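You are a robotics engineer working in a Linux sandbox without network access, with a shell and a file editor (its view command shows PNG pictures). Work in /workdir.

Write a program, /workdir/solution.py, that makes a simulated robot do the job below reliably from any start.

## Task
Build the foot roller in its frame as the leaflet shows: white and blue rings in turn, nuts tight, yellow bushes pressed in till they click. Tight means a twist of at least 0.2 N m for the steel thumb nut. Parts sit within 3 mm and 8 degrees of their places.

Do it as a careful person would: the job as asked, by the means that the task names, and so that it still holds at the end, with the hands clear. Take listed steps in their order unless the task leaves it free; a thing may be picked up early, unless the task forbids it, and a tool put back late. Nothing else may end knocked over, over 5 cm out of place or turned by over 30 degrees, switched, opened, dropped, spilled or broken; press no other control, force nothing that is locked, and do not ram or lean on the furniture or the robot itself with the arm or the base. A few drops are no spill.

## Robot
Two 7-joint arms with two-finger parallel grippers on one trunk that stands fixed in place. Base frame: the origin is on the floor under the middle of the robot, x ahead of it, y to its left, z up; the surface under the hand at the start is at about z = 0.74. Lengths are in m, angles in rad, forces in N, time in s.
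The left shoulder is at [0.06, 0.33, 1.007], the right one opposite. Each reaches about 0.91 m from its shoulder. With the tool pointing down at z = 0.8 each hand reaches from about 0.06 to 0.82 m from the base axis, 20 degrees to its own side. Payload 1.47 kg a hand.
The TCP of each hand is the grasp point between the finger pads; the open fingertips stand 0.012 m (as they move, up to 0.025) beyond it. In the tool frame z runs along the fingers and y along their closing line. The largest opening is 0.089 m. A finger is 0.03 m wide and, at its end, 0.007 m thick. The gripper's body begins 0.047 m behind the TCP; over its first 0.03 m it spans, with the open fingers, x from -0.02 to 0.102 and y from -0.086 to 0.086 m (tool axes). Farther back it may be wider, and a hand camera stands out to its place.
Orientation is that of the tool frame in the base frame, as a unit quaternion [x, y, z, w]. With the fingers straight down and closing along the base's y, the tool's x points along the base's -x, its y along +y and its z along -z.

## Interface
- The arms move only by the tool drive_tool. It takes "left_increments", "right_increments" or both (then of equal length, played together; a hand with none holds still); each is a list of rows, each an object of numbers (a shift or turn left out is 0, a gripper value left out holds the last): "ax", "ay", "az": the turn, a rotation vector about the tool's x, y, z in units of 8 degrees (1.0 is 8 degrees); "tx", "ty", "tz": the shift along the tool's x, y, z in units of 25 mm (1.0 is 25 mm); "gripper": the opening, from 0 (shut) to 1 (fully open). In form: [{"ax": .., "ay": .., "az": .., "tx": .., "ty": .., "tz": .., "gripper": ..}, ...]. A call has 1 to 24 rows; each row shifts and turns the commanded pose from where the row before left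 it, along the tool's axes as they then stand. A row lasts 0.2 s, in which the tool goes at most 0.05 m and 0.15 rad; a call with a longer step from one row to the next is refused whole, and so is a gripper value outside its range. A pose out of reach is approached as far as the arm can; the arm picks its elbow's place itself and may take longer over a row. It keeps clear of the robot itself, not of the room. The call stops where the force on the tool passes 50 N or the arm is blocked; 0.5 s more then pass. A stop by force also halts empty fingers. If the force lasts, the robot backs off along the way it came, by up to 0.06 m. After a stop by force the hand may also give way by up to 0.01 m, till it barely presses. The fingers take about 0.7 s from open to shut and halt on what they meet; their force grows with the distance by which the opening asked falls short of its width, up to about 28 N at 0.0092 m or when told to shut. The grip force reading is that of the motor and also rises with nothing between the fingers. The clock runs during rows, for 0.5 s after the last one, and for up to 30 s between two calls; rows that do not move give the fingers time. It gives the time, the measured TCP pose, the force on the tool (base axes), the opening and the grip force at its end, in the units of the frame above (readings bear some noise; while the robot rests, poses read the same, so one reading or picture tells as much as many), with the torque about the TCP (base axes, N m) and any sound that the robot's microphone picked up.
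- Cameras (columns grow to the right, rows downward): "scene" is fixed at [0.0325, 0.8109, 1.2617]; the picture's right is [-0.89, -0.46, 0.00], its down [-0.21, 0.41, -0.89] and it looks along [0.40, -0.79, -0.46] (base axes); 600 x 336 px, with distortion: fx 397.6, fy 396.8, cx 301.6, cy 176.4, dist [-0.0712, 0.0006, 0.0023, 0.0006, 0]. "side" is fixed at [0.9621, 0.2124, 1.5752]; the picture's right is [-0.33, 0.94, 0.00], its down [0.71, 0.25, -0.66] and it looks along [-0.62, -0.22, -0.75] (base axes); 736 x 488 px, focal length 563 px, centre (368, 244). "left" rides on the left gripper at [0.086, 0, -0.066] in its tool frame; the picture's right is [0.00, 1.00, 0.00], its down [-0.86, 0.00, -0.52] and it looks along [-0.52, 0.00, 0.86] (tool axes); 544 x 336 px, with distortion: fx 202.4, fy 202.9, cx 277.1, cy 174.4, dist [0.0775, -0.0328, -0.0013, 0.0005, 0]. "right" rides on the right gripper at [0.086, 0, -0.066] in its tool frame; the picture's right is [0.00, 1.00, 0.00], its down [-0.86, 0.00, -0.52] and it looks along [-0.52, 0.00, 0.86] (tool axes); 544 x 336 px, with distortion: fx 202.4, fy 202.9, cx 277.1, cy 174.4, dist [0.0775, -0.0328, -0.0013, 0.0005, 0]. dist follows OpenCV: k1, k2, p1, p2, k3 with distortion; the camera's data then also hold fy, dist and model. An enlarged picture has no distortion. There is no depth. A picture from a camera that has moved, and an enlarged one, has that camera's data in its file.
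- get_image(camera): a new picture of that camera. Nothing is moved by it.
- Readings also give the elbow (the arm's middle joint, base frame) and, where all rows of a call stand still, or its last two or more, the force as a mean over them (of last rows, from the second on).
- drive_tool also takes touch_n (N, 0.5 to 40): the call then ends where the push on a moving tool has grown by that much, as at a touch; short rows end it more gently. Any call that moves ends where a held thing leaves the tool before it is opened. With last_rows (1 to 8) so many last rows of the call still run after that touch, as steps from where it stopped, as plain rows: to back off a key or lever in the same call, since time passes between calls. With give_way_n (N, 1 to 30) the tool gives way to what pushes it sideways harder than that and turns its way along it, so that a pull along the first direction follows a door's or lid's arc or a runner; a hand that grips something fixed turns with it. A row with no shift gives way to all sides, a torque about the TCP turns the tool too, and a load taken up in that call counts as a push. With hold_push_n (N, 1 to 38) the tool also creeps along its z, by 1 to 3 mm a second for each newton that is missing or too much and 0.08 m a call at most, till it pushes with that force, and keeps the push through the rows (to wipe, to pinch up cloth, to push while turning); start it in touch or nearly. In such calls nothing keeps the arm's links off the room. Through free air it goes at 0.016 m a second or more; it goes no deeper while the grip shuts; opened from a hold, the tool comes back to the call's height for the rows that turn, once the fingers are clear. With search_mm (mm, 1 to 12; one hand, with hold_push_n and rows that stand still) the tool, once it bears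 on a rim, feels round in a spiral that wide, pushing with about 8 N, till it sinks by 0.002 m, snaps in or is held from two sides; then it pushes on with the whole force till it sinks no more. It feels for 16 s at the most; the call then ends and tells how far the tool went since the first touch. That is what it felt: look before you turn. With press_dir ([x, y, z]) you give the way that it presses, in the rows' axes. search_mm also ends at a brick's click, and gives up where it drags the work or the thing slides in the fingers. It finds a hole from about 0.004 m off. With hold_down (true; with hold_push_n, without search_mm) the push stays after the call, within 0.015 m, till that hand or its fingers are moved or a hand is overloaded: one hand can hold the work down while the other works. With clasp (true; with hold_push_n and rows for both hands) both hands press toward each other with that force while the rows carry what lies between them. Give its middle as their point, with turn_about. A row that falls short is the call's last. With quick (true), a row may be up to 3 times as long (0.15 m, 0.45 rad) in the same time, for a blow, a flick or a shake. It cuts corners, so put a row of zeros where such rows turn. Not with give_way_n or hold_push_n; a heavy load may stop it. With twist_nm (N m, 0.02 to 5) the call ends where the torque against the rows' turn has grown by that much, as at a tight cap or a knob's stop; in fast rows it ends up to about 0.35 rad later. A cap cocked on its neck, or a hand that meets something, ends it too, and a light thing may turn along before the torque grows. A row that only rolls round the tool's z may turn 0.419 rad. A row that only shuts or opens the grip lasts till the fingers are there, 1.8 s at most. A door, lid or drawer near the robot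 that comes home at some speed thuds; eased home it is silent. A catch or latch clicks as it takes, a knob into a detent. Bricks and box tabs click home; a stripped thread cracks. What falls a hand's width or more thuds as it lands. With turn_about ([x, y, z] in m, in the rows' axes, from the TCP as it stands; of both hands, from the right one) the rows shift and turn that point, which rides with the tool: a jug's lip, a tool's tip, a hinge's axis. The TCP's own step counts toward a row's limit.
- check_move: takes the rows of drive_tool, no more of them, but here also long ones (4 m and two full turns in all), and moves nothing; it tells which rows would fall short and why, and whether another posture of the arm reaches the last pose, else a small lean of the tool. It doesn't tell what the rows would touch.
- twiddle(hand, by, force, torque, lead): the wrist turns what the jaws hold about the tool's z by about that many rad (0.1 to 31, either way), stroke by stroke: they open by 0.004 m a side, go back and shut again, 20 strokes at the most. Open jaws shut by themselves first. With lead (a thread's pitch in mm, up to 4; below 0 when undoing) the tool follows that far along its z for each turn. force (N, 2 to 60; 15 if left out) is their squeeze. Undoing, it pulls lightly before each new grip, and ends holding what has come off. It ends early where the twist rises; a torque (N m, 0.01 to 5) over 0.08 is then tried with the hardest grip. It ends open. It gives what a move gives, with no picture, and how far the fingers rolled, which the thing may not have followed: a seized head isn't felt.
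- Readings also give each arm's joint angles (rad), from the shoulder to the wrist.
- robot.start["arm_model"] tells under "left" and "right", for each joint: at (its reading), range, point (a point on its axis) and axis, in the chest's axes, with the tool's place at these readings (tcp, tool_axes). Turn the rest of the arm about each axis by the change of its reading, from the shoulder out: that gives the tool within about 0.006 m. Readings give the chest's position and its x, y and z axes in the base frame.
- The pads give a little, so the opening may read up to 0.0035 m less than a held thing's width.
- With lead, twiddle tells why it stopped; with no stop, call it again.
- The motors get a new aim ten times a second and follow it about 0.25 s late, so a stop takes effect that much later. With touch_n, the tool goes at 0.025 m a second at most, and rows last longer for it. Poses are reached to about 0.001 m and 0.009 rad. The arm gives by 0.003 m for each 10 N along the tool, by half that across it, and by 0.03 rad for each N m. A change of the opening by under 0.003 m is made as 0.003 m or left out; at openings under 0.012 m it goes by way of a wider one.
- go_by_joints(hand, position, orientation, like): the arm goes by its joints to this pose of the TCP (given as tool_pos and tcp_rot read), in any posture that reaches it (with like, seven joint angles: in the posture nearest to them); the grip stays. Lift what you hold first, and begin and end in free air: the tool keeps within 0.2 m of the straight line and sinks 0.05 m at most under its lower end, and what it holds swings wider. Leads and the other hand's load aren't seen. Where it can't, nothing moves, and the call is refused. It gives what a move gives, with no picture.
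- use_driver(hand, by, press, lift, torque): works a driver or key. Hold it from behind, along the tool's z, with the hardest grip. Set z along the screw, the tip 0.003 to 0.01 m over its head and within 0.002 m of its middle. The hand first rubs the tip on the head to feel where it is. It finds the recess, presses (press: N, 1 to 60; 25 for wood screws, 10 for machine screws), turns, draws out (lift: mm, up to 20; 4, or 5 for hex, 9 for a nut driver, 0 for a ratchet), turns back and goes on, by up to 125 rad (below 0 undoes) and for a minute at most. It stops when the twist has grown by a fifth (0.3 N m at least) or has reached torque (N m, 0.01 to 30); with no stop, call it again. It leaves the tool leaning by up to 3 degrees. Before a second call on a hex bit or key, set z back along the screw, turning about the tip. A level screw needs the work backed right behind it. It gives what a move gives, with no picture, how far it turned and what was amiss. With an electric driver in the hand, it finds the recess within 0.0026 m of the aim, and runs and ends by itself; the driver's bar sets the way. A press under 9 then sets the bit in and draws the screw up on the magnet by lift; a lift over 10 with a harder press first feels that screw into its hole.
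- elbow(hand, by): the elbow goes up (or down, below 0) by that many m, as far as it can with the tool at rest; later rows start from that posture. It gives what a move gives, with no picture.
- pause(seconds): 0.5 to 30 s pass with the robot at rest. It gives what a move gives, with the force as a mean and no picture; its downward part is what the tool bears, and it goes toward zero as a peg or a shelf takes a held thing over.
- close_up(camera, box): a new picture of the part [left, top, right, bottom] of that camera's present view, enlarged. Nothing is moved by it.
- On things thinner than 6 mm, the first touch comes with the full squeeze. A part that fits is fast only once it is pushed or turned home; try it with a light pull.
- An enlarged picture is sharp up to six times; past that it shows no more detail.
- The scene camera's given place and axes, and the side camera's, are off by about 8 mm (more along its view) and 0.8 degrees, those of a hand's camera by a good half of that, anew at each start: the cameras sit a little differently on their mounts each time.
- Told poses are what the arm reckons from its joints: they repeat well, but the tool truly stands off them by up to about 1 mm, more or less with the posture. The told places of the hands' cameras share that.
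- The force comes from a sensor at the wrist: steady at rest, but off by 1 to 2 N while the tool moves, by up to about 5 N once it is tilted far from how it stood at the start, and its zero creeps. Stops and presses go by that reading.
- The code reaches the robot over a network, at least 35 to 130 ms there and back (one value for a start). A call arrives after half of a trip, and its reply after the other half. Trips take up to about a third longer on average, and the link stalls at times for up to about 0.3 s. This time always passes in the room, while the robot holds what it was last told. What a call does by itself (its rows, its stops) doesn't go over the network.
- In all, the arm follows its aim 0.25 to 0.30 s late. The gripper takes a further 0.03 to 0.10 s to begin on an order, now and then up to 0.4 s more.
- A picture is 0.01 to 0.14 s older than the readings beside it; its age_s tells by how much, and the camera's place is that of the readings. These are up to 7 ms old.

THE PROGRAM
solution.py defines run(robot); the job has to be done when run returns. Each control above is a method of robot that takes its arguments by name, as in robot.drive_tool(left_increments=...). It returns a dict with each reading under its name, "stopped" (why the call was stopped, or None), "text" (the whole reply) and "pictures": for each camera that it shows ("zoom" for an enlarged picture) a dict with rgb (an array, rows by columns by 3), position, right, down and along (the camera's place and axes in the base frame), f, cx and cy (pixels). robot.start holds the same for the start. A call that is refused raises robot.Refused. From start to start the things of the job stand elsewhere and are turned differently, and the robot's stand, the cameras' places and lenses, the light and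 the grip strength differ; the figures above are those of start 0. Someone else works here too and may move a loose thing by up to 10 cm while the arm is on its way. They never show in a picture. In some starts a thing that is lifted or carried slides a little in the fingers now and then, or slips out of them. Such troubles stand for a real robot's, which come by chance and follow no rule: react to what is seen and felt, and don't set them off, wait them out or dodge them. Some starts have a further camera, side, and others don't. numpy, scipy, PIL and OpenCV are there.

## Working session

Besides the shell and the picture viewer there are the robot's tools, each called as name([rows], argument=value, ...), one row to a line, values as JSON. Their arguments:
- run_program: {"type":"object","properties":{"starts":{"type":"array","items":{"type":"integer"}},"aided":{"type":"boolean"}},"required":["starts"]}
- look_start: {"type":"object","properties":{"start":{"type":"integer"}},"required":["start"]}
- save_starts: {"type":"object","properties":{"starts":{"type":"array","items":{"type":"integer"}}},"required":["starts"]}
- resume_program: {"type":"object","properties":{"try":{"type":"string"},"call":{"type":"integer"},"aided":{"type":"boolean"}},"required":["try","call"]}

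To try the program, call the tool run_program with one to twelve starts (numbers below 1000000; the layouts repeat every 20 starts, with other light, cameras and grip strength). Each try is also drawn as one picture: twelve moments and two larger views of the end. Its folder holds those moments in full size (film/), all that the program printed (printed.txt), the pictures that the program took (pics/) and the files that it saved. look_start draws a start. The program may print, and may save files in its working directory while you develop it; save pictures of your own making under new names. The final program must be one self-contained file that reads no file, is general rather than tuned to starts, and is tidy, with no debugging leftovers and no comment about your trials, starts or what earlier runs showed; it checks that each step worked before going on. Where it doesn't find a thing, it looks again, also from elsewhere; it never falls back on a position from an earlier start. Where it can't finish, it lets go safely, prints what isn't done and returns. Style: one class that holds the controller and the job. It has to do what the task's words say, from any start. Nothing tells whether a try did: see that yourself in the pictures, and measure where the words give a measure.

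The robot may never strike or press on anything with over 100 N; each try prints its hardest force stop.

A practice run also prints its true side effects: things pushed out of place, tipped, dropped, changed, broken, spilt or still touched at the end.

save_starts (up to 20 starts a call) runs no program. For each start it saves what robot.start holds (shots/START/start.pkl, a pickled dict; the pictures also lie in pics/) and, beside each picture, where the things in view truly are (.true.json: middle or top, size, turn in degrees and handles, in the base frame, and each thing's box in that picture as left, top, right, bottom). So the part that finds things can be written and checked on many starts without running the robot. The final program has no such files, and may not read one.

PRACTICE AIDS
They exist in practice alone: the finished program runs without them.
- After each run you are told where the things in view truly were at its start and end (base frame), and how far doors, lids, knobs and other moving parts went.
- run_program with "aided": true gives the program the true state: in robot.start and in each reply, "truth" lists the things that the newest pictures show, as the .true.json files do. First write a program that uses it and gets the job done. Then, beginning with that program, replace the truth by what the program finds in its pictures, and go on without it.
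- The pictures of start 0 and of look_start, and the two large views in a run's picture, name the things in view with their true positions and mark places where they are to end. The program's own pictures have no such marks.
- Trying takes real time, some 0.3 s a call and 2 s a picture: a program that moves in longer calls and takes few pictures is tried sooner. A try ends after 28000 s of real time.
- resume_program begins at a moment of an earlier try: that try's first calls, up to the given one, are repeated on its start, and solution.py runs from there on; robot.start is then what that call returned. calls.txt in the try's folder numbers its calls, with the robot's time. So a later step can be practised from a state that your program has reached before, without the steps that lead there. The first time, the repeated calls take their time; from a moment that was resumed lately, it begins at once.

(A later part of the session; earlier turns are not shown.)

```bash
cd /workdir; cat src/10_ctrl.py src/20_fit.py
```

```text
class FootRoller:
    """The controller of both arms and the job they do. One hand works at a time."""

    def __init__(self, robot):
        self.robot = robot
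        self.state = robot.start
        self.hand = "left"
        self.aim = self.tool()
        self.lens = {hand: robot.start["pictures"][hand] for hand in SIDE}
        self.mount = {hand: np.linalg.inv(self.tool(hand)) @ self.told_camera(self.lens[hand]) for hand in SIDE}
        self.mount_error = {hand: np.eye(4) for hand in SIDE}
        self.frames = {}      # the frame's pose as each arm measures it
        self.stand, self.stand_score = None, 0.35
        self.hole = None      # where the shaft at hand stood in the stand, seen from the frame
        self.things = []      # loose parts where they were last seen
        self.fitted = []      # parts that are in, with their poses in the frame
        self.held = None      # the part in the hand, with its pose in the tool's frame
        self.astray = None    # where a part left the hand, till it is seen again, and the other things at that time
        self.failed = []      # grips that were tried in vain
        self.clicks = 0
        self.mat = np.zeros((len(MAP_X), len(MAP_Y)), bool)

    @property
    def frame(self):
        return self.frames[self.hand]

    # ------------------------------------------------------------------ the arms

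    def reading(self, name, hand=None):
        return np.asarray(self.state[f"{hand or self.hand}_{name}"])

    def tool(self, hand=None):
        """The measured pose of a hand's TCP."""
        return pose(self.reading("tool_pos", hand), Rotation.from_quat(self.reading("tcp_rot", hand)).as_rotvec())

    @staticmethod
    def shoulder(hand):
        return SHOULDER * (1, SIDE[hand], 1)

    def bearing(self, hand, point):
        """The direction in which a point lies from a hand's shoulder."""
        away = point - self.shoulder(hand)
        return np.arctan2(away[1], away[0])

    def wrist_angle(self, hand, target):
        """Roughly where the last joint stands when the tool is at this pose."""
        return wrap(SIDE[hand] * (yaw_of(target) - self.bearing(hand, target[:3, 3])) - np.pi)

    def stretch(self, hand, target):
        """How far the wrist is from the shoulder at this pose."""
        toward = self.shoulder(hand) - carry(target, (0, 0, -WRIST_BACK))
        along = toward @ target[:3, 2]
        return np.hypot(along, np.linalg.norm(toward - along * target[:3, 2]) - WRIST_ASIDE)

    def reaches(self, hand, target):
        """Whether a hand can take this pose, and the same one at the height of travel."""
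        bearing, slant = self.bearing(hand, target[:3, 3]), np.hypot(*target[:2, 2])
        return (all(FOLDED_LENGTH < self.stretch(hand, place) < ARM_LENGTH - 10 * MM for place in (target, self.raised(target)))
                and abs(self.wrist_angle(hand, target)) < WRIST_RANGE and SIDE[hand] * bearing > -72 * DEG
                and (slant < 0.6 or target[:2, 2] @ polygon(1, bearing) > 0.8 * slant))

    def drawn_in(self, target):
        """The pose, moved toward the shoulder as far as the reach asks."""
        inward = -unit((target[:3, 3] - self.shoulder(self.hand)) * (1, 1, 0))
        return next(place for place in (shifted(target, inward * by) for by in np.arange(0, 1, 0.005))
                    if self.stretch(self.hand, place) < ARM_LENGTH - 12 * MM)

    def path(self, targets, speed):
        """Poses, one for each row, along straight legs that start and end gently."""
        start, poses, side = self.aim, [], SIDE[self.hand]
        joint = self.reading("joint angles")[6]
        wrist = joint + wrap(self.wrist_angle(self.hand, start) - joint)
        for end in targets:
            sweep = self.bearing(self.hand, end[:3, 3]) - self.bearing(self.hand, start[:3, 3])
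            swing = wrap(yaw_of(end) - yaw_of(start))
            if abs(swing) + abs(sweep) > 0.6:
                swing = side * (self.wrist_angle(self.hand, end) - wrist) + sweep
            wrist += side * (swing - sweep)
            rest = turn_of(np.linalg.inv(upright((0, 0, 0), swing) @ start) @ end)
            shift = end[:3, 3] - start[:3, 3]
            length = max(np.linalg.norm(shift) / (0.2 * speed), np.hypot(swing, np.linalg.norm(rest)) / 0.135)
            count = int(np.ceil(length)) + (2 if length > 1 else 0) or 1
            steps = np.minimum(np.minimum(np.arange(1, count + 1), np.arange(count, 0, -1)), 3)
            for share in np.cumsum(steps) / steps.sum():
                step = upright((0, 0, 0), share * swing) @ start @ pose(turn=share * rest)
                step[:3, 3] = start[:3, 3] + share * shift
                poses.append(step)
            start = end
        return poses

    def play(self, poses, gap=None, **options):
        """Drives the hand through the poses; returns why it stopped early, or None."""
        for first in range(0, len(poses), 24):
            before, rows = self.aim, []
            for target in poses[first:first + 24]:
                step = np.linalg.inv(before) @ target
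                values = np.concatenate([step[:3, 3] / ROW_SHIFT, turn_of(step) / ROW_TURN])
                rows.append(dict(zip(("tx", "ty", "tz", "ax", "ay", "az"), np.round(values, 5).tolist())))
                before = target
            if gap is not None:
                rows[0]["gripper"] = float(np.clip(gap / FULL_GAP, 0, 1))
            self.state = self.robot.drive_tool(**{f"{self.hand}_increments": rows}, **options)
            self.clicks += any(sound in self.state["text"] for sound in ("snap", "click"))
            miss = np.linalg.inv(before) @ self.tool()
            trust = 1.0 if self.state["stopped"] or np.linalg.norm(miss[:3, 3]) > 2 * MM else 0.35
            self.aim = before @ pose(trust * miss[:3, 3], trust * turn_of(miss))
            if self.state["stopped"]:
                if self.held and "left the tool" in self.state["stopped"]:
                    self.lose_hold()
                return self.state["stopped"]
        return None

    def note_grip(self, kind, grip, source):
        """Notes that the hand holds a part, with the tool's pose in the part's frame and where it came from."""
        self.held, self.astray = SimpleNamespace(kind=kind, pose=np.linalg.inv(grip), source=source, chances=0), None

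    def note_astray(self, near):
        """Notes that the part at hand lies somewhere near a pose, and which other things are accounted for."""
        others = [thing for thing in self.things if distance(thing.pose, near) > 15 * MM]
        self.held, self.astray = None, SimpleNamespace(pose=near, others=others)

    def lose_hold(self):
        name = self.held.kind.name
        self.note_astray(self.tool())
        raise RuntimeError(f"the {name} has slipped out of the fingers")

    def move(self, *targets, gap=None, speed=0.2, rest=1):
        """Moves through free air and rests there for some rows."""
        for legs, tolerance in ((targets, 3 * MM), (targets[-1:], 8 * MM)):
            stopped = self.play(self.path(legs, speed) + [legs[-1]] * rest, gap)
            if stopped:
                raise RuntimeError(f"the {self.hand} arm {stopped}")
            if np.linalg.norm(self.tool()[:3, 3] - legs[-1][:3, 3]) < tolerance:
                return
        raise RuntimeError(f"the {self.hand} arm fell short of its aim")

    def feel(self, target, force, speed=0.02):
        """Moves slowly toward a pose; tells whether it met something on the way."""
        return self.play(self.path([target], speed), touch_n=force) is not None

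    def grip(self, gap):
        self.play([self.aim], gap)

    def raised(self, target, height=TRAVEL_Z):
        return shifted(target, max(height - target[2, 3], 0) * UP)

    def travel(self, target, gap=None, rest=1):
        """Goes to a pose over everything that stands on the bench, keeping in front of the leaflet."""
        legs = [self.raised(self.aim), self.raised(target), target]
        if self.frames and abs(target[1, 3] - self.aim[1, 3]) > 0.05:
            limit = max(frame[0, 3] for frame in self.frames.values()) + 0.12
            legs[1:1] = [shifted(leg, (limit - leg[0, 3], 0, 0)) for leg in legs[:2] if leg[0, 3] > limit]
        self.move(*[leg for leg, last in zip(legs, [self.aim] + legs) if not np.allclose(leg, last)] or [target],
                  gap=gap, rest=rest)

    def untwist(self):
        """Brings the arm back to its plain posture, high over the bench, if it has wound itself away from that."""
        joints, heading = self.reading("joint angles"), -SIDE[self.hand] * self.bearing(self.hand, self.aim[:3, 3])
        if abs(joints[0] - heading) + abs(joints[2]) > 1.8 or abs(joints[4]) > 1.5 or joints[5] < 0:
            high = self.drawn_in(self.raised(hand_pose(self.aim[:3, 3], yaw_of(self.aim)), HIGH_Z))
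            wrist = np.clip(self.wrist_angle(self.hand, high), -WRIST_RANGE, WRIST_RANGE)
            if self.play(self.path([self.raised(self.aim), high], 0.2)) is None and self.tool()[2, 3] > TRAVEL_Z:
                with suppress(self.robot.Refused):
                    self.state = self.robot.go_by_joints(
                        hand=self.hand, position=high[:3, 3].tolist(),
                        orientation=Rotation.from_matrix(high[:3, :3]).as_quat().tolist(),
                        like=np.array([heading, joints[1], 0, joints[3], 0, abs(joints[5]), wrist]).tolist())
            self.aim = self.tool()

    def park(self):
        side = SIDE[self.hand]
        self.travel(hand_pose((0.33, side * 0.52, HIGH_Z), side * 2.4), rest=0)
        self.untwist()

    def use(self, hand):
        """Makes this hand the working one, with the other out of its way."""
        if hand != self.hand:
            self.park()
            self.hand = hand
            self.aim = self.tool()

    def use_near(self, point):
        """Changes hands if a point lies well over on the other hand's side."""
        if SIDE[self.hand] * (point[1] - self.frame[1, 3] / 2) < -0.06:
            self.use(OTHER[self.hand])

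    # ------------------------------------------------------------------ the cameras

    @staticmethod
    def told_camera(picture):
        axes = np.array([picture["right"], picture["down"], picture["along"]]).T
        return pose(picture["position"], Rotation.from_matrix(axes).as_rotvec())

    def view(self, picture):
        """A picture of the hand's camera with its corrected place and the tool's pose at that time."""
        told = self.told_camera(picture)
        return SimpleNamespace(
            rgb=picture["rgb"], told=told, camera=told @ self.mount_error[self.hand],
            tool=self.tool(), dist=picture.get("dist"),
            focal=np.array([picture["f"], picture.get("fy", picture["f"])]),
            centre=np.array([picture["cx"], picture["cy"]]) - 0.5)

    @staticmethod
    def project(view, points, camera=None):
        """Pixel coordinates of points."""
        camera = view.camera if camera is None else camera
        local = (np.asarray(points) - camera[:3, 3]) @ camera[:3, :3]
        flat = local[..., :2] / np.maximum(local[..., 2:], 1e-3)
        if view.dist is not None:
            k1, k2, p1, p2, k3 = view.dist
            x, y = flat[..., 0], flat[..., 1]
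            r2 = np.minimum(x * x + y * y, 2.7)
            radial = 1 + r2 * (k1 + r2 * (k2 + r2 * k3))
            flat = np.stack([x * radial + 2 * p1 * x * y + p2 * (r2 + 2 * x * x),
                             y * radial + 2 * p2 * x * y + p1 * (r2 + 2 * y * y)], -1)
        return flat * view.focal + view.centre

    def wide(self):
        return self.view(self.robot.get_image(camera=self.hand)["pictures"][self.hand])

    def zoom(self, outline, place, margin):
        """An enlarged picture of an outline with a margin round it."""
        lens = self.view(self.lens[self.hand])
        lens.camera = self.tool() @ self.mount[self.hand] @ self.mount_error[self.hand]
        pixels, size = self.trace(lens, outline, place)[1], np.array(lens.rgb.shape[1::-1])
        part = np.max((np.ptp(pixels, axis=0) + 2 * margin * self.scale(lens, place)) / size)
        if part > 0.8:
            return self.wide()
        half = size / 2 * max(part, 1 / 6)
        middle = np.clip((pixels.min(0) + pixels.max(0)) / 2, half, size - half)
        box = np.round(np.concatenate([middle - half, middle + half])).astype(int).tolist()
        return self.view(self.robot.close_up(camera=self.hand, box=box)["pictures"]["zoom"])

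    # ------------------------------------------------------------------ fitting outlines to pictures

    def trace(self, view, outline, place):
        """An outline's points in the part's frame, their pixels and their normals in the picture."""
        edges = outline(carry(np.linalg.inv(place), view.camera[:3, 3]))
        pixels = self.project(view, carry(place, edges[:, :3]))
        ahead = self.project(view, carry(place, edges[:, :3] + 0.1 * MM * edges[:, 3:]))
        return edges[:, :3], pixels, unit(ahead - pixels) @ [[0, 1], [-1, 0]]

    @staticmethod
    def scale(view, place):
        """Pixels for each metre at a place."""
        return view.focal[0] / max((place[:3, 3] - view.camera[:3, 3]) @ view.camera[:3, 2], 0.02)

    @staticmethod
    def slopes(view, blur):
        """The change of colour across the picture along its columns and rows, in units of its grain."""
        smooth = cv2.GaussianBlur(np.sqrt(view.rgb.astype(np.float32) + 10), (0, 0), blur)
        slopes = np.stack(np.gradient(smooth, axis=(1, 0)), -1)
        return slopes / (np.median(np.sqrt(np.sum(slopes ** 2, (2, 3)))) + 0.02 / blur)

    def search(self, views, outline, guess, slack, step):
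        """Poses on a grid round a guess, one for each turn; first that whose outline lies best on the pictures' edges."""
        merits = []
        for view in views:
            slopes = self.slopes(view, max(0.8, 0.35 * step * self.scale(view, guess)))
            across = np.linalg.norm(slopes @ polygon(1, np.arange(8) * np.pi / 8).T.astype(np.float32), axis=2)
            across = np.maximum(across - np.roll(across, 4, 2), 0)
            merits.append(np.pad(across / (across + 4), ((1, 1), (1, 1), (0, 0))))
        radius = np.linalg.norm(self.trace(views[0], outline, guess)[0], axis=1).mean()
        ticks = [np.linspace(-s, s, 2 * int(s / size + 0.5) + 1) * (s >= size / 2)
                 for s, size in zip(slack, [step] * 3 + [step / radius] * 3)]
        shifts, turns = (np.stack(np.meshgrid(*three), -1).reshape(-1, 3) for three in (ticks[:3], ticks[3:]))
        found = []
        for turn in turns[np.linalg.norm(turns, axis=1) < np.pi + 0.01]:
            place, scores = guess @ pose(turn=turn), np.zeros(len(shifts))
            for view, merit in zip(views, merits):
                points, _, normals = self.trace(view, outline, place)
                bins = np.round(np.arctan2(normals[:, 1], normals[:, 0]) * 8 / np.pi).astype(int) % 8
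                for batch in np.array_split(np.arange(len(shifts)), len(shifts) // 200 + 1):
                    pixels = self.project(view, carry(place, points) + (shifts[batch] @ guess[:3, :3].T)[:, None])
                    cells = np.clip(np.round(pixels).astype(int) + 1, 0, np.array(merit.shape[1::-1]) - 1)
                    scores[batch] += merit[cells[..., 1], cells[..., 0], bins].mean(1)
            found.append((-scores.max(), len(found), guess @ pose(shifts[scores.argmax()], turn)))
        return [place for *_, place in sorted(found)]

    def match(self, view, slopes, outline, place, reach):
        """The picture's edges within reach of an outline, and the share of the outline that lies on one."""
        points, pixels, normals = self.trace(view, outline, place)
        scale, size = self.scale(view, place), np.array(slopes.shape[1::-1])
        inside = np.all((pixels > 2) & (pixels < size - 3), 1)
        if inside.sum() < 0.3 * len(points):
            return SimpleNamespace(view=view, points=points[:0], normals=normals[:0], levels=np.zeros(0), share=0.0)
        points, pixels, normals = points[inside], pixels[inside], normals[inside]
        offsets = np.linspace(-1, 1, 25) * max(reach * scale, 2.0)
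        spots = (pixels[:, None] + offsets[:, None] * normals[:, None]).astype(np.float32)
        samples = np.stack([cv2.remap(np.ascontiguousarray(slopes[..., axis]), spots, None, cv2.INTER_CUBIC)
                            for axis in (0, 1)], -1)
        across, along = (np.linalg.norm(np.einsum("nkca,na->nkc", samples, way), axis=2)
                         for way in (normals, normals @ [[0, 1], [-1, 0]]))
        before, here, after = across[:, :-2], across[:, 1:-1], across[:, 2:]
        peaks = (here >= before) & (here > after) & (here > 2.0) & (here > 1.3 * along[:, 1:-1])
        merit = peaks * np.sqrt(here) * np.exp(-(offsets[1:-1] / offsets[-1]) ** 2)
        found = np.flatnonzero(merit.max(1) > 0)
        at = (found, merit.argmax(1)[found])
        vertex = (after[at] - before[at]) / (2 * (2 * here[at] - before[at] - after[at]))
        offset = offsets[at[1] + 1] + vertex * (offsets[1] - offsets[0])
        return SimpleNamespace(view=view, points=points[found], normals=normals[found],
                               levels=np.sum(pixels[found] * normals[found], 1) + offset,
                               share=np.sum(np.abs(offset) < max(0.625 * reach * scale, 0.7)) / len(points))

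    def misfit(self, matches, place, camera=None):
        """How far the matched edges lie from the outline, in millimetres."""
        pixels = self.project(matches.view, carry(place, matches.points), camera)
        return (np.sum(pixels * matches.normals, 1) - matches.levels) / (self.scale(matches.view, place) * MM)

    def fit(self, views, outline, guess, slack, play=0.0, step=0.8 * MM, fine=0.4 * MM):
        """Finds a part in pictures; gives its pose and the share of its outline that is seen there.

        The part is sought within slack of the guess, in shifts along and turns about its own axes.
        The fine fit may also use the further play.
        """
        place = self.search(views, outline, guess, slack, step)[0]
        spread = np.maximum(slack, play) + np.zeros(6)
        free, slopes = spread > 0, [self.slopes(view, 1.0) for view in views]
        start = np.linalg.inv(guess) @ place
        values = np.concatenate([start[:3, 3], turn_of(start)])[free] / spread[free]

        def placed(values):
            change = np.zeros(6)
            change[free] = values * spread[free]
            return guess @ pose(change[:3], change[3:])

        def matched(reach):
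            return [self.match(view, slope, outline, placed(values), reach) for view, slope in zip(views, slopes)]

        for reach in (1.5 * step, 2 * fine, 1.25 * fine, fine):
            sets = matched(reach)
            values = solve(lambda v: np.concatenate([self.misfit(matches, placed(v)) for matches in sets] + [v ** 3 / 10 + v / 5]),
                           values, 0.2 * reach / MM, 4)
        sets = matched(fine)
        return SimpleNamespace(pose=placed(values), share=np.median([matches.share for matches in sets]), sets=sets)

    def sight(self, outline, guess, slack, play=0.0, step=0.8 * MM):
        """Takes a close picture of where a part should be and fits its outline there."""
        return self.fit([self.zoom(outline, guess, max(slack[:3]) + 5 * MM)], outline, guess, slack, play, step)
```

```bash
cd /workdir; cat src/30_find.py src/40_plan.py
```

```text
    # ------------------------------------------------------------------ finding things on the bench

    def chart(self, view, level=TABLE_Z + 12 * MM):
        """Maps of the bench that tell where a picture shows each colour."""
        spots = np.stack(np.meshgrid(MAP_X, MAP_Y, [level], indexing="ij"), -1)[:, :, 0]
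        pixels = self.project(view, spots).astype(np.float32)
        sight = unit(spots - view.camera[:3, 3])
        seen = ((sight @ view.camera[:3, 2] > 0.55) & (sight[..., 2] < -0.5)
                & np.all((pixels > 1) & (pixels < np.array(view.rgb.shape[1::-1]) - 2), -1))
        cover = np.zeros(view.rgb.shape[:2], np.uint8)
        for part in [part for part in self.fitted if self.frame[2, 3] + part.pose[2, 3] > level]:
            box = [(*corner, z) for corner in rectangle(*part.kind.half) for z in (0, -part.kind.height)]
            corners = self.project(view, carry(self.frame @ part.pose, box)).clip(-9999, 9999)
            cv2.fillConvexPoly(cover, cv2.convexHull(corners.astype(np.int32)), 1)
        seen &= cv2.remap(cover, pixels, None, cv2.INTER_NEAREST) == 0
        smooth = cv2.GaussianBlur(view.rgb.astype(np.float32), (0, 0), 0.6) + 4
        colour = cv2.remap(smooth, pixels, None, cv2.INTER_LINEAR)
        red, green, blue = colour.transpose(2, 0, 1)
        mat = seen & (green > 1.3 * red) & (green > 1.03 * blue)
        light = colour.mean(2) / (np.median(colour.mean(2)[mat]) if mat.any() else 100)
        mat &= light > 0.45
        ring = seen & (blue > 1.25 * green) & (blue > 1.7 * red)
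        yellow = seen & (red > 2.1 * blue) & (green > 1.7 * blue) & (red > 0.9 * green)
        tan = seen & ~yellow & (red > 1.3 * blue) & (red > 0.95 * green) & (light > 1)
        grey = seen & ~(mat | ring | yellow | tan)
        return SimpleNamespace(view=view, seen=seen, mat=mat, blue=ring, yellow=yellow, tan=tan,
                               shiny=grey * np.clip(1.5 * light - 0.9, 0, 1),
                               white=grey & (light > 1.35), steel=grey & (light > 0.75), dark=grey & (light < 1.1))

    @staticmethod
    def share_in(mask, outer, inner=0.0):
        """For each cell, the share of a mask in a ring about it."""
        steps = np.arange(-int(outer / CELL), int(outer / CELL) + 1) * CELL
        radii = np.hypot(*np.meshgrid(steps, steps))
        kernel = ((radii <= outer) & (radii >= inner)).astype(np.float32)
        return cv2.filter2D(mask.astype(np.float32), -1, kernel / kernel.sum())

    @staticmethod
    def cell(points):
        """The map's rows and columns of points."""
        cells = np.round((np.asarray(points)[..., :2] - (MAP_X[0], MAP_Y[0])) / CELL).astype(int)
        return cells[..., 0].clip(0, len(MAP_X) - 1), cells[..., 1].clip(0, len(MAP_Y) - 1)

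    def best_block(self, chart, mask, half, yaws, likely):
        """The best of the likely places for a rectangle of one colour on the mat, with its score."""
        cells = np.argwhere(likely)
        middles = cells[::len(cells) // 1500 + 1] * CELL + (MAP_X[0], MAP_Y[0])
        grid = np.stack(np.meshgrid(*(np.arange(2 * MM - h, h, 5 * MM) for h in half + 15 * MM)), -1).reshape(-1, 2)
        beyond = np.max(np.abs(grid) - half, 1)
        best = (0.0, np.eye(4))
        for yaw in yaws if len(cells) else ():
            spots = middles[:, None] + grid @ upright((0, 0, 0), yaw)[:2, :2].T
            scores = mask[self.cell(spots[:, beyond < 0])].mean(1) * chart.mat[self.cell(spots[:, beyond > 4 * MM])].mean(1)
            if scores.max() > best[0]:
                best = (scores.max(), upright((*middles[scores.argmax()], TABLE_Z), yaw))
        return best

    def spot_parts(self, chart):
        """The loose parts that a chart shows."""
        label = (self.share_in(chart.white, 6 * MM) > 0.3) & (self.share_in(chart.dark, 22 * MM, 14 * MM) > 0.5)
        score, place = self.best_block(chart, chart.dark, PLATE.half, np.arange(0, 180, 5) * DEG, label)
        things = [SimpleNamespace(kind=PLATE, pose=shifted(place, PLATE.height * UP), score=score)] if score > 0.55 else []
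        for kind, mask, hole, body in ((WHITE, chart.white, 8, 19), (BLUE, chart.blue, 8, 17),
                                       (BUSH, chart.yellow, 5, 11), (NUT, chart.steel, 4, 11)):
            margin = kind.half[0] + 11 * MM, kind.half[0] + 4 * MM
            scores = self.share_in(mask, body * MM, hole * MM) - self.share_in(mask, *margin)
            scores = cv2.GaussianBlur(scores, (0, 0), 1) * (self.share_in(chart.mat, *margin) > 0.35)
            for row, col in np.argwhere((scores > 0.76) & (scores == maximum_filter(scores, 15))):
                place = upright((MAP_X[row], MAP_Y[col], TABLE_Z + kind.height))
                things.append(SimpleNamespace(kind=kind, pose=place, score=scores[row, col]))
        return things

    def on_fixture(self, point, margin=6 * MM):
        """Whether a point lies over the jig or the shafts' stand."""
        return any(place is not None and np.all(np.abs(carry(np.linalg.inv(place), point)[:2]) < half + margin)
                   for place, half in ((self.frame, JIG_HALF), (self.stand, STAND_HALF)))

    def in_line_with_spindle(self, point):
        """Whether a point lies on the axis of a shaft or post, where the parts belong to the frame."""
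        x, y, _ = np.abs(carry(np.linalg.inv(self.frame), point))
        return min(np.hypot(x, y - SHAFT_Y), np.hypot(x, y - POST_Y)) < 10 * MM

    def look_round(self):
        """Takes a wide picture and brings the list of loose parts up to date."""
        chart = self.chart(self.wide())
        self.mat |= chart.mat
        bare = self.share_in(chart.mat, 12 * MM) > 0.75
        self.things = [thing for thing in self.things if not bare[self.cell(thing.pose[:3, 3])]]
        for new in self.spot_parts(chart):
            if not self.on_fixture(new.pose[:3, 3]):
                same = [old for old in self.things if distance(old.pose, new.pose) < 22 * MM]
                if all(new.score > old.score - 0.1 for old in same):
                    self.forget(new.pose)
                    self.things.append(new)
        return chart

    def look_from_over(self, point, height=TRAVEL_Z, lean=0.3, turn=0.0):
        """Puts the camera over a point, as nearly as the arm allows, and looks round."""
        self.untwist()
        bearing = self.bearing(self.hand, point)
        out = max(np.hypot(*(point - self.shoulder(self.hand))[:2]) - 0.06, 0.3)
        spot = self.shoulder(self.hand)[:2] + polygon(out, bearing)
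        self.travel(self.drawn_in(hand_pose((*spot, height), bearing + np.pi + turn, lean)), gap=FULL_GAP)
        return self.look_round()

    def find_frame(self):
        """Finds the frame roughly: a dark block with white marks in its middle."""
        for x, y in ((0.45, -0.1), (0.45, 0.08), (0.55, -0.2), (0.35, -0.3)):
            self.travel(hand_pose((x, y, 1.05), np.pi, 0.45), gap=FULL_GAP)
            chart = self.chart(self.wide())
            likely = (self.share_in(chart.white, 40 * MM) > 0.09) & (self.share_in(chart.dark, 40 * MM) > 0.4)
            score, place = self.best_block(chart, chart.seen & ~chart.mat, JIG_HALF, np.arange(-30, 31, 5) * DEG, likely)
            if score > 0.8:
                return shifted(place, FRAME_Z * UP)
        raise RuntimeError("the frame was not found")

    def calibrate(self, guess):
        """Measures the frame's pose and the camera's seat on the hand from views of the frame."""
        side, sets = SIDE[self.hand], []
        near_yaw = side * self.bearing(self.hand, guess[:3, 3]) + 0.55
        for x, y, z, yaw, lean in ((-0.02, 0, 0.94, np.pi, 0.4), (0.03, -0.07, 0.95, np.pi, 0),
                                   (-0.05, 0, 1.03, np.pi, 0), (-0.07, 0.1, 0.95, np.pi, 0),
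                                   (0, 0, 0.93, 4.1, 0), (-0.02, 0, 0.95, 2.1, -0.3),
                                   (0, 0, 0.93, 1.05, 0), (0, 0, 0.93, near_yaw, 0)):
            self.move(self.drawn_in(hand_pose((guess[0, 3] + x, guess[1, 3] + side * y, z), side * yaw, lean)), rest=3)
            slack = (20 * MM, 20 * MM, 5 * MM, 0, 0, 0) if sets else (20 * MM, 20 * MM, 17 * MM, 0, 0, 5 * DEG)
            seen = self.sight(frame_outline, guess, slack, (0, 0, 0, 0.03, 0.03, 0.03), 1.2 * MM)
            if seen.share > 0.7:
                guess = guess if sets else upright(seen.pose[:3, 3], yaw_of(seen.pose))
                sets += seen.sets
        if len(sets) < 6:
            raise RuntimeError(f"the {self.hand} camera did not see the frame well enough")

        def solution(values):
            return pose(values[:3], values[3:6]), upright(guess[:3, 3] + values[6:9], yaw_of(guess) + values[9])

        def misfits(values):
            error, frame = solution(values)
            return np.concatenate([self.misfit(matches, frame, matches.view.told @ error) for matches in sets])

        self.mount_error[self.hand], self.frames[self.hand] = solution(solve(misfits, np.zeros(10), 0.15, 12))

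    def survey(self, spots, turn=0.0):
        """Looks over the working hand's side of the bench, from spots given from the frame."""
        for x, y in spots:
            chart = self.look_from_over(self.frame[:3, 3] + (x, SIDE[self.hand] * y, 0), 1.05, 0.45, turn)
            score, place = self.best_block(chart, chart.tan, np.array([18, 55]) * MM, np.arange(-90, 90, 5) * DEG,
                                           self.share_in(chart.tan, 14 * MM) > 0.7)
            if score > self.stand_score:
                self.stand_score, self.stand = score, place

    # ------------------------------------------------------------------ planning grips

    def depth_in_clutter(self):
        """For each cell, how far it lies inside the leaflet, the bins or unseen ground behind the jig."""
        free = cv2.morphologyEx(self.mat.astype(np.uint8), cv2.MORPH_CLOSE, np.ones((33, 33), np.uint8))
        return distance_transform_edt((free == 0) & (MAP_X[:, None] > self.frame[0, 3] + 0.1)) * CELL

    def obstacles(self, without=None):
        """Points in everything that the gripper must not touch."""
        frame, floor = self.frame, self.frame[2, 3]
        points = [column(frame @ pose((x, side * y, 0)), half, floor + top) for x, y, *half, top in RELIEF for side in (-1, 1)]
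        if self.stand is not None:
            points.append(column(self.stand, STAND_HALF, TABLE_Z + STAND_TOP))
        points += [column(frame @ part.pose, part.kind.half, floor + part.pose[2, 3]) for part in self.fitted]
        points += [column(thing.pose, thing.kind.half, thing.pose[2, 3]) for thing in self.things if thing is not without]
        depth = self.depth_in_clutter()[::3, ::3]
        rows, cols = np.nonzero((depth > 0) & (depth < 0.08))
        return np.vstack(points + [np.column_stack([MAP_X[3 * rows], MAP_Y[3 * cols], TABLE_Z + depth[rows, cols] / 0.3])])

    @staticmethod
    def room(target, gap, points, load=None):
        """How far the gripper at a pose, and a part that it carries, stay from the points."""
        local, boxes = carry(np.linalg.inv(target), points), gripper_boxes(gap)
        if load:
            corners = carry(load.pose, [(*xy, z) for xy in rectangle(*load.kind.half) for z in (0, -load.kind.height)])
            boxes = np.vstack([boxes, np.column_stack([corners.min(0), corners.max(0)]).ravel()])
        local[:, 1] = np.abs(local[:, 1])
        local = local[(local[:, 1] < 0.12) & (np.abs(local[:, 0]) < 0.13), None]
        outside = np.maximum(boxes[:, ::2] - local, local - boxes[:, 1::2])
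        return np.min(np.linalg.norm(outside.clip(0), axis=2) + outside.max(2).clip(None, 0), initial=0.03)

    def way_is_free(self, target, points):
        """Whether the hand can carry its part straight to a pose."""
        rooms = (self.room(place, self.held.kind.width, points, self.held) for place in [self.aim] + self.path([target], 0.15))
        least = min(next(rooms) - MM, 10 * MM)
        return self.reaches(self.hand, target) and all(room > least for room in rooms)

    @staticmethod
    def grip_pose(kind, lean=0.0):
        """The tool's pose in the frame of the part that it grips."""
        hold = kind.hold + max(15 * MM * abs(np.sin(lean)) - 2 * MM, 0)
        return hand_pose((0, 0, hold - kind.height), 0, lean) @ pose((-10 * MM * np.sin(lean), 0, -fingertip(kind.width)))

    def seat_turn(self, hand, kind, seat):
        """The seat, turned so that the jaws can close across the frame, or None if the hand cannot serve it."""
        options = []
        for turn in np.arange(0, 2 * np.pi - 0.01, kind.period):
            place = seat @ upright((0, 0, 0), turn)
            target = place @ self.grip_pose(kind)
            askew = abs(wrap(yaw_of(place) - yaw_of(self.frame) - np.pi / 2, np.pi))
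            if self.reaches(hand, target):
                options.append((4 * askew + abs(self.wrist_angle(hand, target)), len(options), place))
        return min(options)[2] if options else None

    def plan_grip(self, thing, seat):
        """Chooses the hand, the side of the part and the lean with which there is room to take it."""
        kind, points, options = thing.kind, self.obstacles(thing), []
        serves = {hand: self.seat_turn(hand, kind, seat) is not None for hand in SIDE}
        failed = [(plan.hand, plan.lean) for plan in self.failed if distance(plan.place, thing.pose) < 5 * MM]
        for lean in (0, 0.15, -0.15, 0.3, -0.3, 0.45, 0.6):
            for turn in np.arange(0, 2 * np.pi - 0.01, kind.period):
                place = thing.pose @ upright((0, 0, 0), turn)
                target = place @ self.grip_pose(kind, lean)
                hands = [hand for hand in SIDE if self.reaches(hand, target) and failed.count((hand, lean)) < 2]
                room = self.room(target, kind.width + SPARE_GAP, points) if hands else 0
                for hand in hands:
                    cost = (-min(room, 12 * MM) / (4 * MM) + 10 * (room < 3 * MM) + 3 * (lean != 0 or not serves[hand])
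                            + 2 * abs(lean) + 0.5 * (hand != self.hand) + 0.3 * abs(self.wrist_angle(hand, target) + 0.5)
                            + 4 * (kind is SHAFT) * abs(wrap(yaw_of(place) - yaw_of(self.stand) - np.pi / 2, np.pi))
                            + 10 * max(-SIDE[hand] * (place[1, 3] - self.frame[1, 3]), 0))
                    options.append(SimpleNamespace(cost=cost, room=room, hand=hand, place=place, lean=lean,
                                                   direct=lean == 0 and serves[hand]))
            if any(option.direct and option.room > 6 * MM for option in options):
                break
        best = min(options, key=lambda option: option.cost, default=None)
        return best if best and best.room > -3 * MM else None

    def bare_spots(self, points):
        """Spots on the bare mat where the held part could lie, and the room that it would have there."""
        kind = self.held.kind
        taken = cv2.morphologyEx(self.mat.astype(np.uint8), cv2.MORPH_CLOSE, np.ones((9, 9), np.uint8)) == 0
        taken[self.cell(points)] = True
        clear = distance_transform_edt(~taken)[::8, ::8] * CELL - kind.half.mean()
        rows, cols = np.nonzero(clear > 10 * MM)
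        heights = np.full(len(rows), self.frame[2, 3] - FRAME_Z + kind.height)
        return np.column_stack([MAP_X[8 * rows], MAP_Y[8 * cols], heights]), clear[rows, cols]

    def free_place(self, hand):
        """A pose on the bare mat for the held part, from which a hand can take it with upright fingers."""
        kind, points, now = self.held.kind, self.obstacles(), self.tool() @ self.held.pose
        spots, clear = self.bare_spots(points)
        for spot in spots[np.argsort(np.linalg.norm(spots - now[:3, 3], axis=1) - 8 * np.minimum(clear, 0.05))]:
            if self.reaches(hand, hand_pose(spot, self.bearing(hand, spot) + np.pi)):
                for turn in (0, 1, -1, 2, -2, 3):
                    place = upright(spot, yaw_of(now) + turn)
                    target = place @ np.linalg.inv(self.held.pose)
                    if (self.reaches(self.hand, target)
                            and self.room(shifted(target, 5 * MM * UP), kind.width + SPARE_GAP, points, self.held) > 10 * MM):
                        return place
        raise RuntimeError(f"there is no free place for the {kind.name}")
```

```bash
cd /workdir; cat src/50_handle.py src/55_rescue.py src/57_shaft.py
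```

```text
    # ------------------------------------------------------------------ taking and putting down

    def forget(self, place):
        self.things = [thing for thing in self.things if distance(thing.pose, place) >= 22 * MM]

    def search_bench(self, turn):
        for hand in sorted(SIDE, key=lambda hand: hand != self.hand):
            self.use(hand)
            self.survey(SURVEY + ((0.15, 0.25), (-0.15, 0.2)), turn)

    def locate(self, kind, near):
        """Finds a loose part of this kind, the nearest to a pose first, and measures it from close by."""
        for turn in (None, 0.0, 0.9, -0.9):
            if turn is not None:
                self.search_bench(turn)
            false, clutter = [], self.depth_in_clutter()

            def nearest(place):
                return min((thing for thing in self.things
                            if thing.kind is kind and not clutter[self.cell(thing.pose[:3, 3])]
                            and all(distance(thing.pose, other) > 20 * MM for other in false)),
                           key=lambda thing: distance(thing.pose, place), default=None)

            while (known := nearest(near)) is not None:
                self.use_near(known.pose[:3, 3])
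                self.look_from_over(known.pose[:3, 3])
                thing = nearest(known.pose)
                if thing is None or distance(thing.pose, known.pose) > 40 * MM:
                    continue
                spin = {PLATE.name: 8 * DEG, BUSH.name: 0}.get(kind.name, kind.period / 2)
                seen = self.sight(kind.outline, thing.pose, (8 * MM, 8 * MM, 0, 0, 0, spin), (0, 0, 1.5 * MM, 0, 0, 0))
                if seen.share > 0.5:
                    thing.pose, thing.score = seen.pose, 2.0
                    return thing
                false.append(thing.pose)
                self.forget(thing.pose)
        self.things = [thing for thing in self.things if thing.kind is not kind]
        self.note_astray(near)
        raise RuntimeError(f"no {kind.name} lies flat on the bench")

    def pinch(self, kind, least, most):
        """Shuts the fingers; opens them again if what they meet is not as wide as expected."""
        before = self.reading("finger_gap")
        self.grip(0)
        if not least < self.reading("finger_gap") < most:
            self.grip(before)
            raise RuntimeError(f"the fingers did not close on the {kind.name}")

    def close_on(self, kind, place, lean=0.0):
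        """Looks once more from just above a part and grips it."""
        grip = self.grip_pose(kind, lean)
        self.travel(shifted(place @ grip, (kind.height - kind.hold + 22 * MM) * UP), kind.width + SPARE_GAP, rest=2)
        spin = 0 if kind in (BUSH, SHAFT) else 3 * DEG
        seen = self.sight(kind.outline, place, (4 * MM, 4 * MM, 0, 0, 0, spin), (0, 0, 1.5 * MM, 0, 0, 0))
        if seen.share < 0.45:
            raise RuntimeError(f"the {kind.name} is no longer where it was")
        target = shifted(seen.pose @ grip, (place[2, 3] - seen.pose[2, 3]) * UP)
        self.move(shifted(target, (kind.height - kind.hold + 6 * MM) * UP), rest=0)
        self.note_astray(seen.pose)
        if self.feel(target, 6):
            raise RuntimeError(f"the fingers met something at the {kind.name}")
        self.pinch(kind, kind.width - 4 * MM, kind.width + 4 * MM)
        self.note_grip(kind, grip, seen.pose)

    def take(self, thing, plan):
        self.use(plan.hand)
        self.failed.append(plan)
        self.close_on(thing.kind, plan.place, plan.lean)
        self.failed.clear()
        self.forget(thing.pose)
        self.move(shifted(self.aim, 35 * MM * UP), speed=0.08)

    def check_held(self):
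        """Measures how the part lies in the fingers now: as it was, slid along them, or slid and tipped."""
        kind = self.held.kind
        if abs(self.reading("finger_gap") - kind.width) > 6 * MM:
            self.lose_hold()
        spin, slide = (0 if kind in (BUSH, SHAFT) else 0.05), (45 if kind is SHAFT else 14) * MM
        roll = 0.06 if kind is WHITE else 0.01
        view = self.zoom(kind.outline, self.tool() @ self.held.pose, 9 * MM)
        best = None
        for slack, tip in (((2 * MM, MM, 2 * MM, 0, 0, 0), 0.01), ((3 * MM, MM, slide, 0, 0, 0), 0.02),
                           ((10 * MM, MM, slide, 0, 0.2, 0), 0.05)):
            seen = self.fit([view], kind.outline, view.tool @ self.held.pose, slack, (0, 0, 0, roll, tip, spin), MM)
            if best is None or seen.share > best.share + 0.05:
                best = seen
            if best.share > 0.68:
                break
        if best.share < 0.5:
            raise RuntimeError(f"the {kind.name} does not lie in the fingers as it should")
        self.held.pose = np.linalg.inv(view.tool) @ best.pose

    def let_go(self, lift=0.06, height=TRAVEL_Z):
        """Opens the fingers a little and lifts the hand off the part."""
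        self.grip(self.held.kind.width + SPARE_GAP)
        self.note_astray(self.tool())
        self.move(self.raised(shifted(self.tool(), lift * UP), height), rest=2)

    def bring(self, target):
        """Carries the part low over the bench as near to a high pose as there is bare mat, then up and over."""
        points = self.obstacles()
        spots, clear = self.bare_spots(points)
        to_go = np.hypot(*(spots - target[:3, 3])[:, :2].T)
        costs = to_go + 0.2 * np.linalg.norm(spots - self.aim[:3, 3], axis=1) - 1.5 * np.minimum(clear, 0.03)
        for spot in [spots[index] for index in np.argsort(costs) if to_go[index] < distance(self.aim, target)][:60]:
            low = shifted(target, np.array([*spot[:2], self.aim[2, 3]]) - target[:3, 3])
            if self.held.kind is not SHAFT and self.way_is_free(low, points):
                self.move(low, rest=0)
                break
        self.travel(target, rest=2)

    def put_down(self, hand):
        """Puts a shaft back into its stand, and any other part on the mat where a hand can take it."""
        kind = self.held.kind
        place = self.held.source if kind is SHAFT else self.free_place(hand)
        target = place @ np.linalg.inv(self.held.pose)
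        over = shifted(target, 35 * MM * UP)
        if self.way_is_free(over, self.obstacles()):
            self.move(over)
        else:
            self.travel(over)
        self.feel(shifted(target, -3 * MM * UP), 3)
        self.let_go()
        if tilt_of(place) < 0.5:
            self.things.append(SimpleNamespace(kind=kind, pose=place, score=0.8))
        return place

    def fetch(self, kind, place):
        """Gets a part into a hand that can bring it to its place in the frame, by way of the mat if need be."""
        near, seat = self.frame, self.frame @ place
        if kind is SHAFT:
            self.use("left" if place[1, 3] > 0 else "right")
        for _ in range(3):
            thing = self.locate_shaft(seat) if kind is SHAFT else self.locate(kind, near)
            plan = self.plan_grip(thing, seat)
            if plan is not None:
                self.take(thing, plan)
                if plan.direct:
                    self.held.chances = 1
                    return
                hands = [hand for hand in (self.hand, OTHER[self.hand]) if self.seat_turn(hand, kind, seat) is not None]
                near = self.put_down((hands or [self.hand])[0])
            elif kind not in (SHAFT, PLATE):
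                near = self.stand_up(kind, thing.pose @ pose(-kind.waist * UP))
        raise RuntimeError(f"the {kind.name} could not be gripped upright")

    def see_shaft(self, place):
        """The shaft that stands in the stand near a pose, measured from close by, or None."""
        self.travel(self.drawn_in(hand_pose((*place[:2, 3], TRAVEL_Z), SIDE[self.hand] * np.pi / 2)), FULL_GAP, rest=2)
        seen = self.sight(shaft_outline, place, (20 * MM, 20 * MM, 0, 0, 0, 0), (0, 0, MM, 0, 0, 0))
        if seen.share < 0.5:
            return None
        self.forget(place)
        self.things.append(SimpleNamespace(kind=SHAFT, pose=seen.pose, score=2.0))
        self.hole, self.astray = np.linalg.inv(self.frame) @ seen.pose, None
        return self.things[-1]

    def locate_shaft(self, seat):
        """Measures the shaft in the stand that is nearest to a seat."""
        places = [thing.pose for thing in self.things if thing.kind is SHAFT]
        for place in sorted(places, key=lambda place: distance(place, seat)):
            if thing := self.see_shaft(place):
                return thing
        raise RuntimeError("no shaft was found")

    # ------------------------------------------------------------------ fallen parts

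    def circle_round(self, point):
        """Takes the camera to four sides of a point, on the arm nearer to it; yields a wide view from each."""
        self.use_near(point)
        rise = max(TRAVEL_Z - point[2], 0.13)
        for way in polygon(0.5 * (rise + 0.1), np.arange(4) * np.pi / 2):
            spot = point + (*way, 0)
            spot[0] = min(spot[0], max(point[0], self.frame[0, 3] + 0.12))
            yield self.look_from_over(spot, point[2] + rise, 0.45).view

    def suspects(self, kind, views, known, near):
        """Spots where the views show a kind's colour that no known thing accounts for, the likeliest first."""
        cells = np.stack(np.meshgrid(MAP_X, MAP_Y, indexing="ij"), -1)
        bench = cv2.morphologyEx(self.mat.astype(np.uint8), cv2.MORPH_CLOSE, np.ones((51, 51), np.uint8)) > 0
        on_bench = self.share_in(bench & (self.depth_in_clutter() == 0), 8 * MM) > 0.99
        for thing in known:
            on_bench &= np.linalg.norm(cells - thing.pose[:2, 3], axis=2) > thing.kind.half[1] + 3 * MM
        on_frame = np.all(np.abs((cells - self.frame[:2, 3]) @ self.frame[:2, :2]) < PLATE.half[::-1] + 5 * MM, 2)
        found = []
        for level, area in ((TABLE_Z + 12 * MM, on_bench), (self.frame[2, 3] + PLATE_TOP + 10 * MM, on_frame)):
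            charts = [self.chart(view, level) for view in views]
            votes = sum(getattr(chart, kind.colour) for chart in charts) / np.maximum(sum(chart.seen for chart in charts), 2)
            scores = cv2.GaussianBlur(self.share_in(votes * area, 11 * MM), (0, 0), 2)
            for row, col in np.argwhere((scores > 0.2) & (scores == maximum_filter(scores, 15))):
                spot = (*cells[row, col], level)
                found.append((distance(pose(spot), near) + 0.3 * self.on_fixture(spot) - scores[row, col], spot))
        return [np.array(spot) for _, spot in sorted(found) if not self.in_line_with_spindle(spot)]

    def clearance(self, kind, waist):
        """How far the lowest point of a part in any pose stands over the bench."""
        underside = kind.solid(carry(np.linalg.inv(waist), waist[:3, 3] - UP))
        return carry(waist, underside[:, :3])[:, 2].min() - self.frame[2, 3] + FRAME_Z

    def examine(self, kind, spot):
        """Measures from four sides how a part lies near a spot; gives the pose of its waist, or None."""
        guess = pose(spot + 3 * MM * UP)
        views = [self.zoom(kind.solid, guess, 25 * MM) for _ in self.circle_round(spot)]
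        places = self.search(views, kind.solid, guess, (15 * MM, 15 * MM, 12 * MM, np.pi, np.pi, 0), 3 * MM)
        by_tilt = {round(tilt_of(place) / 0.8): place for place in places[::-1] if self.clearance(kind, place) > -5 * MM}
        fits = [self.fit(views, kind.solid, place, (3 * MM, 3 * MM, 3 * MM, 0.2, 0.2, 0), step=1.2 * MM, fine=MM)
                for place in by_tilt.values()]
        fits = [seen for seen in fits if self.clearance(kind, seen.pose) > -3.5 * MM]
        best = max(fits, key=lambda seen: seen.share, default=None)
        if best is None or best.share < (0.38 if kind in RINGS else 0.45) or self.in_line_with_spindle(best.pose[:3, 3]):
            return None
        return best.pose @ pose(turn=(np.pi * (kind in RINGS and best.pose[2, 2] < 0), 0, 0))

    def find_fallen(self, kind, near, known):
        """Looks for a part that is not among the known things: round where it fell, then over the whole bench."""
        tried = []
        for centre in (near[:3, 3], *(self.frame[:3, 3] + (0, y, 0) for y in (0.25, -0.25, 0))):
            views = list(self.circle_round(np.array([*centre[:2], TABLE_Z])))
            for spot in self.suspects(kind, views, known, near)[:5]:
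                if all(np.linalg.norm(spot - other) > 15 * MM for other in tried):
                    tried.append(spot)
                    if (waist := self.examine(kind, spot)) is not None:
                        return waist
        self.astray = None
        raise RuntimeError(f"the fallen {kind.name} was not found")

    def plan_righting(self, kind, waist):
        """Chooses a grip on a part in any pose, and the lean with which the hand can then stand it up.

        Where there is no room for a grip across the part's rim, it takes any grip that moves it into the open.
        """
        axis, middle = waist[:3, 2], waist[:3, 3]
        contact = middle + axis * kind.waist * np.linspace(-1, 1, 7)[:, None]
        points = np.vstack([self.obstacles(), column(pose(middle), (0.1, 0.11), self.frame[2, 3] - FRAME_Z)])
        points, options = points[np.linalg.norm(points - middle, axis=1) < 0.3], []
        for yaw, lean in product(np.arctan2(axis[1], axis[0]) + np.arange(24) * 15 * DEG, (-0.5, -0.25, 0, 0.25, 0.45, 0.85)):
            centred, askew = hand_pose(middle, yaw, lean), abs(axis[:2] @ polygon(1, yaw + np.pi / 2))
            width = 2 * kind.half[1] * np.sqrt(1 - askew ** 2) + kind.height * askew
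            turn = np.arctan2(axis @ centred[:3, 0], -axis @ centred[:3, 2])
            turn = wrap(turn - 0.3, np.pi) + 0.3 if kind in RINGS else turn
            righted = np.clip(turn, -0.5, 1.0) if askew < 0.3 else 0.0
            effort = (6 * abs(turn - righted) + askew if askew < 0.3 else 25 - 3 * askew) + 0.3 * abs(lean) + 2 * (lean > 0.5)
            for aside, bite in product(np.arange(-12, 13, 4) * MM, np.array([-3, -1, 1, 3, 5, 7]) * MM):
                offset = pose((aside, 0, bite - fingertip(width)))
                target, grip = centred @ offset, hand_pose((0, 0, 0), 0, righted) @ offset
                x, _, z = carry(np.linalg.inv(target), contact).T
                cover = np.minimum(15 * MM - np.abs(x), fingertip(width) - z).clip(0, 5 * MM).mean()
                if cover > 1.5 * MM and self.reaches(self.hand, target):
                    room = self.room(target, width + SPARE_GAP, points)
                    corners = carry(grip, [(x, 0, fingertip(width)) for x in (-15 * MM, 15 * MM)])
                    fall = max(kind.waist - kind.height - corners[:, 2].min(), 0)
                    if room > 1.5 * MM:
                        options.append(SimpleNamespace(cost=effort + (fall / 10 - min(room, 5 * MM) / 3 - cover / 2) / MM,
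                                                       target=target, width=width, grip=shifted(grip, (fall - kind.waist) * UP)))
        return min(options, key=lambda option: option.cost, default=None)

    def rescue(self, kind):
        """Finds the part that has gone astray and sees to it that it lies flat on the open mat."""
        for _ in range(6):
            waist = self.find_fallen(kind, self.astray.pose, self.astray.others)
            if tilt_of(waist) < 13 * DEG and self.clearance(kind, waist) < 3 * MM and not self.on_fixture(waist[:3, 3], kind.half[1]):
                place = upright((*waist[:2, 3], self.frame[2, 3] - FRAME_Z + kind.height))
                self.forget(place)
                self.things.append(SimpleNamespace(kind=kind, pose=place, score=2.0))
                self.astray = None
                return
            self.stand_up(kind, waist)
        raise RuntimeError(f"the {kind.name} does not stay upright")

    def stand_up(self, kind, waist):
        """Takes a fallen part and puts it on the mat as nearly upright as one grip allows."""
        self.forget(waist)
        plan = self.plan_righting(kind, waist)
        if plan is None:
            self.use(OTHER[self.hand])
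            plan = self.plan_righting(kind, waist)
        if plan is None:
            raise RuntimeError(f"there is no room to grip the {kind.name}")
        self.pick_up(kind, plan, waist)
        return self.put_down(self.hand)

    def pick_up(self, kind, plan, source):
        """Grips a fallen part, as deeply as what it lies on allows, and lifts it."""
        self.travel(shifted(plan.target, 50 * MM * UP), plan.width + SPARE_GAP)
        if self.feel(plan.target, 5):
            self.move(shifted(self.tool(), 2 * MM * UP))
        self.pinch(kind, min(kind.height, kind.width) - 8 * MM, plan.width + 5 * MM)
        self.note_grip(kind, plan.grip, source)
        self.move(shifted(self.aim, 35 * MM * UP), speed=0.08)
        self.untwist()

    # ------------------------------------------------------------------ a fallen shaft

    def find_lying_shaft(self, near):
        """Looks from above for a shaft that has toppled near a pose, then measures it from four sides."""
        guess = pose((*near[:2, 3], TABLE_Z + 18 * MM), (0, -np.pi / 2, 0))
        for turn in (0, 0.9, -0.9):
            self.look_from_over(guess[:3, 3], HIGH_Z, 0.45, turn)
            view = self.zoom(SHAFT.solid, guess, 0.1)
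            places = self.search([view], SHAFT.solid, guess, (0, 0.12, 0.12, np.pi, 0, 0), 2.5 * MM)
            for place in [place for rank, place in enumerate(places)
                          if all(place[:3, 2] @ better[:3, 2] < 0.95 for better in places[:rank])][:3]:
                views = [self.zoom(SHAFT.solid, place, 20 * MM) for _ in self.circle_round(place[:3, 3])]
                seen = self.fit(views, SHAFT.solid, place, (16 * MM, 6 * MM, 10 * MM, 0.06, 0.25, 0), step=2 * MM, fine=MM)
                if seen.share > 0.5:
                    return seen.pose @ pose(SHAFT.waist * UP)
        raise RuntimeError("the fallen shaft was not found")

    def roomiest(self, hand, grip, places, points):
        """Of some poses for a gripped shaft, the one that leaves the hand most room, or None if none has enough."""
        rooms = [self.room(place @ grip, SHAFT.width + SPARE_GAP, points) if self.reaches(hand, place @ grip) else 0
                 for place in places]
        return places[np.argmax(rooms)] if max(rooms) > 5 * MM else None

    def plan_raising(self, lying):
        """Chooses a hand and a grip for a lying shaft, with its pose in the stand if the hand can lean so far."""
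        bench = column(lying @ pose(-SHAFT.waist * UP, (0, np.pi / 2, 0)), (0.15, 0.1), self.frame[2, 3] - FRAME_Z)
        points, options = np.vstack([self.obstacles(), bench]), []
        for depth, turn, lean, bite in product(np.arange(35, 106, 10) * MM, (0, 1), (1.1, 1.3, 1.55, 1.8), (3, 5, 8)):
            tip = (bite * MM - 15 * MM * abs(np.cos(lean))) / np.sin(lean) - fingertip(SHAFT.width)
            grip = hand_pose((0, 0, -depth), 0, lean) @ pose(tip * UP, turn * np.pi * UP)
            room = self.room(lying @ grip, SHAFT.width + SPARE_GAP, points)
            for hand in (hand for hand in SIDE if room > MM and self.reaches(hand, lying @ grip)):
                holes = [self.frames[hand] @ self.hole @ upright((0, 0, 0), yaw) for yaw in np.arange(24) * 15 * DEG]
                hole = self.roomiest(hand, grip, holes, points) if not turn and depth < 70 * MM and lean < 1.6 else None
                cost = 20 * (hole is None) + 3 * lean - bite / 2 - min(room, 4 * MM) / MM + abs(depth - 55 * MM) / 0.02
                options.append(SimpleNamespace(cost=cost, hand=hand, grip=grip, target=lying @ grip, width=SHAFT.width, hole=hole))
        if not options:
            raise RuntimeError("there is no room to grip the fallen shaft")
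        return min(options, key=lambda option: option.cost)

    def open_place(self, grip):
        """A pose on the most open part of the mat in which the hand can lay down a shaft."""
        points = self.obstacles()
        spots, clear = self.bare_spots(points)
        for spot in spots[np.argsort(np.linalg.norm(spots - self.frame[:3, 3], axis=1) - 8 * np.minimum(clear, 0.1))]:
            waists = [upright(spot - (SHAFT.height - 8 * MM) * UP, yaw) for yaw in np.arange(8) * np.pi / 4]
            places = [waist @ pose(turn=(0, -93 * DEG, 0)) @ pose(SHAFT.waist * UP) for waist in waists]
            if (place := self.roomiest(self.hand, grip, places, points)) is not None:
                return place
        raise RuntimeError("there is no free place for the shaft")

    def rescue_shaft(self):
        """Gets the shaft that has gone astray back into its stand, by way of the open mat if it lies hemmed in."""
        for _ in range(4):
            self.forget(self.frame @ self.hole)
            if self.see_shaft(self.frame @ self.hole):
                return
            lying = self.find_lying_shaft(self.astray.pose)
            plan = self.plan_raising(lying)
            self.use(plan.hand)
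            self.pick_up(SHAFT, plan, lying)
            place = self.open_place(plan.grip) if plan.hole is None else plan.hole
            self.move(self.raised(self.aim, HIGH_Z), self.raised(self.tool_for(place), HIGH_Z), self.tool_for(place, 25 * MM))
            for aside in np.vstack([(0, 0), circle(2.5 * MM, corners=6), circle(4.7 * MM, corners=12)]):
                self.move(self.tool_for(shifted(place, (*aside, 0)), 20 * MM), speed=0.05)
                self.feel(self.tool_for(shifted(place, (*aside, 0)), -MM), 3)
                if self.height_over(place) < 7 * MM:
                    break
                self.move(shifted(self.aim, 6 * MM * UP))
            else:
                raise RuntimeError("the shaft did not go into its stand")
            self.let_go()
            self.hole = self.hole if plan.hole is None else np.linalg.inv(self.frame) @ plan.hole
        raise RuntimeError("the shaft does not stay upright")
```

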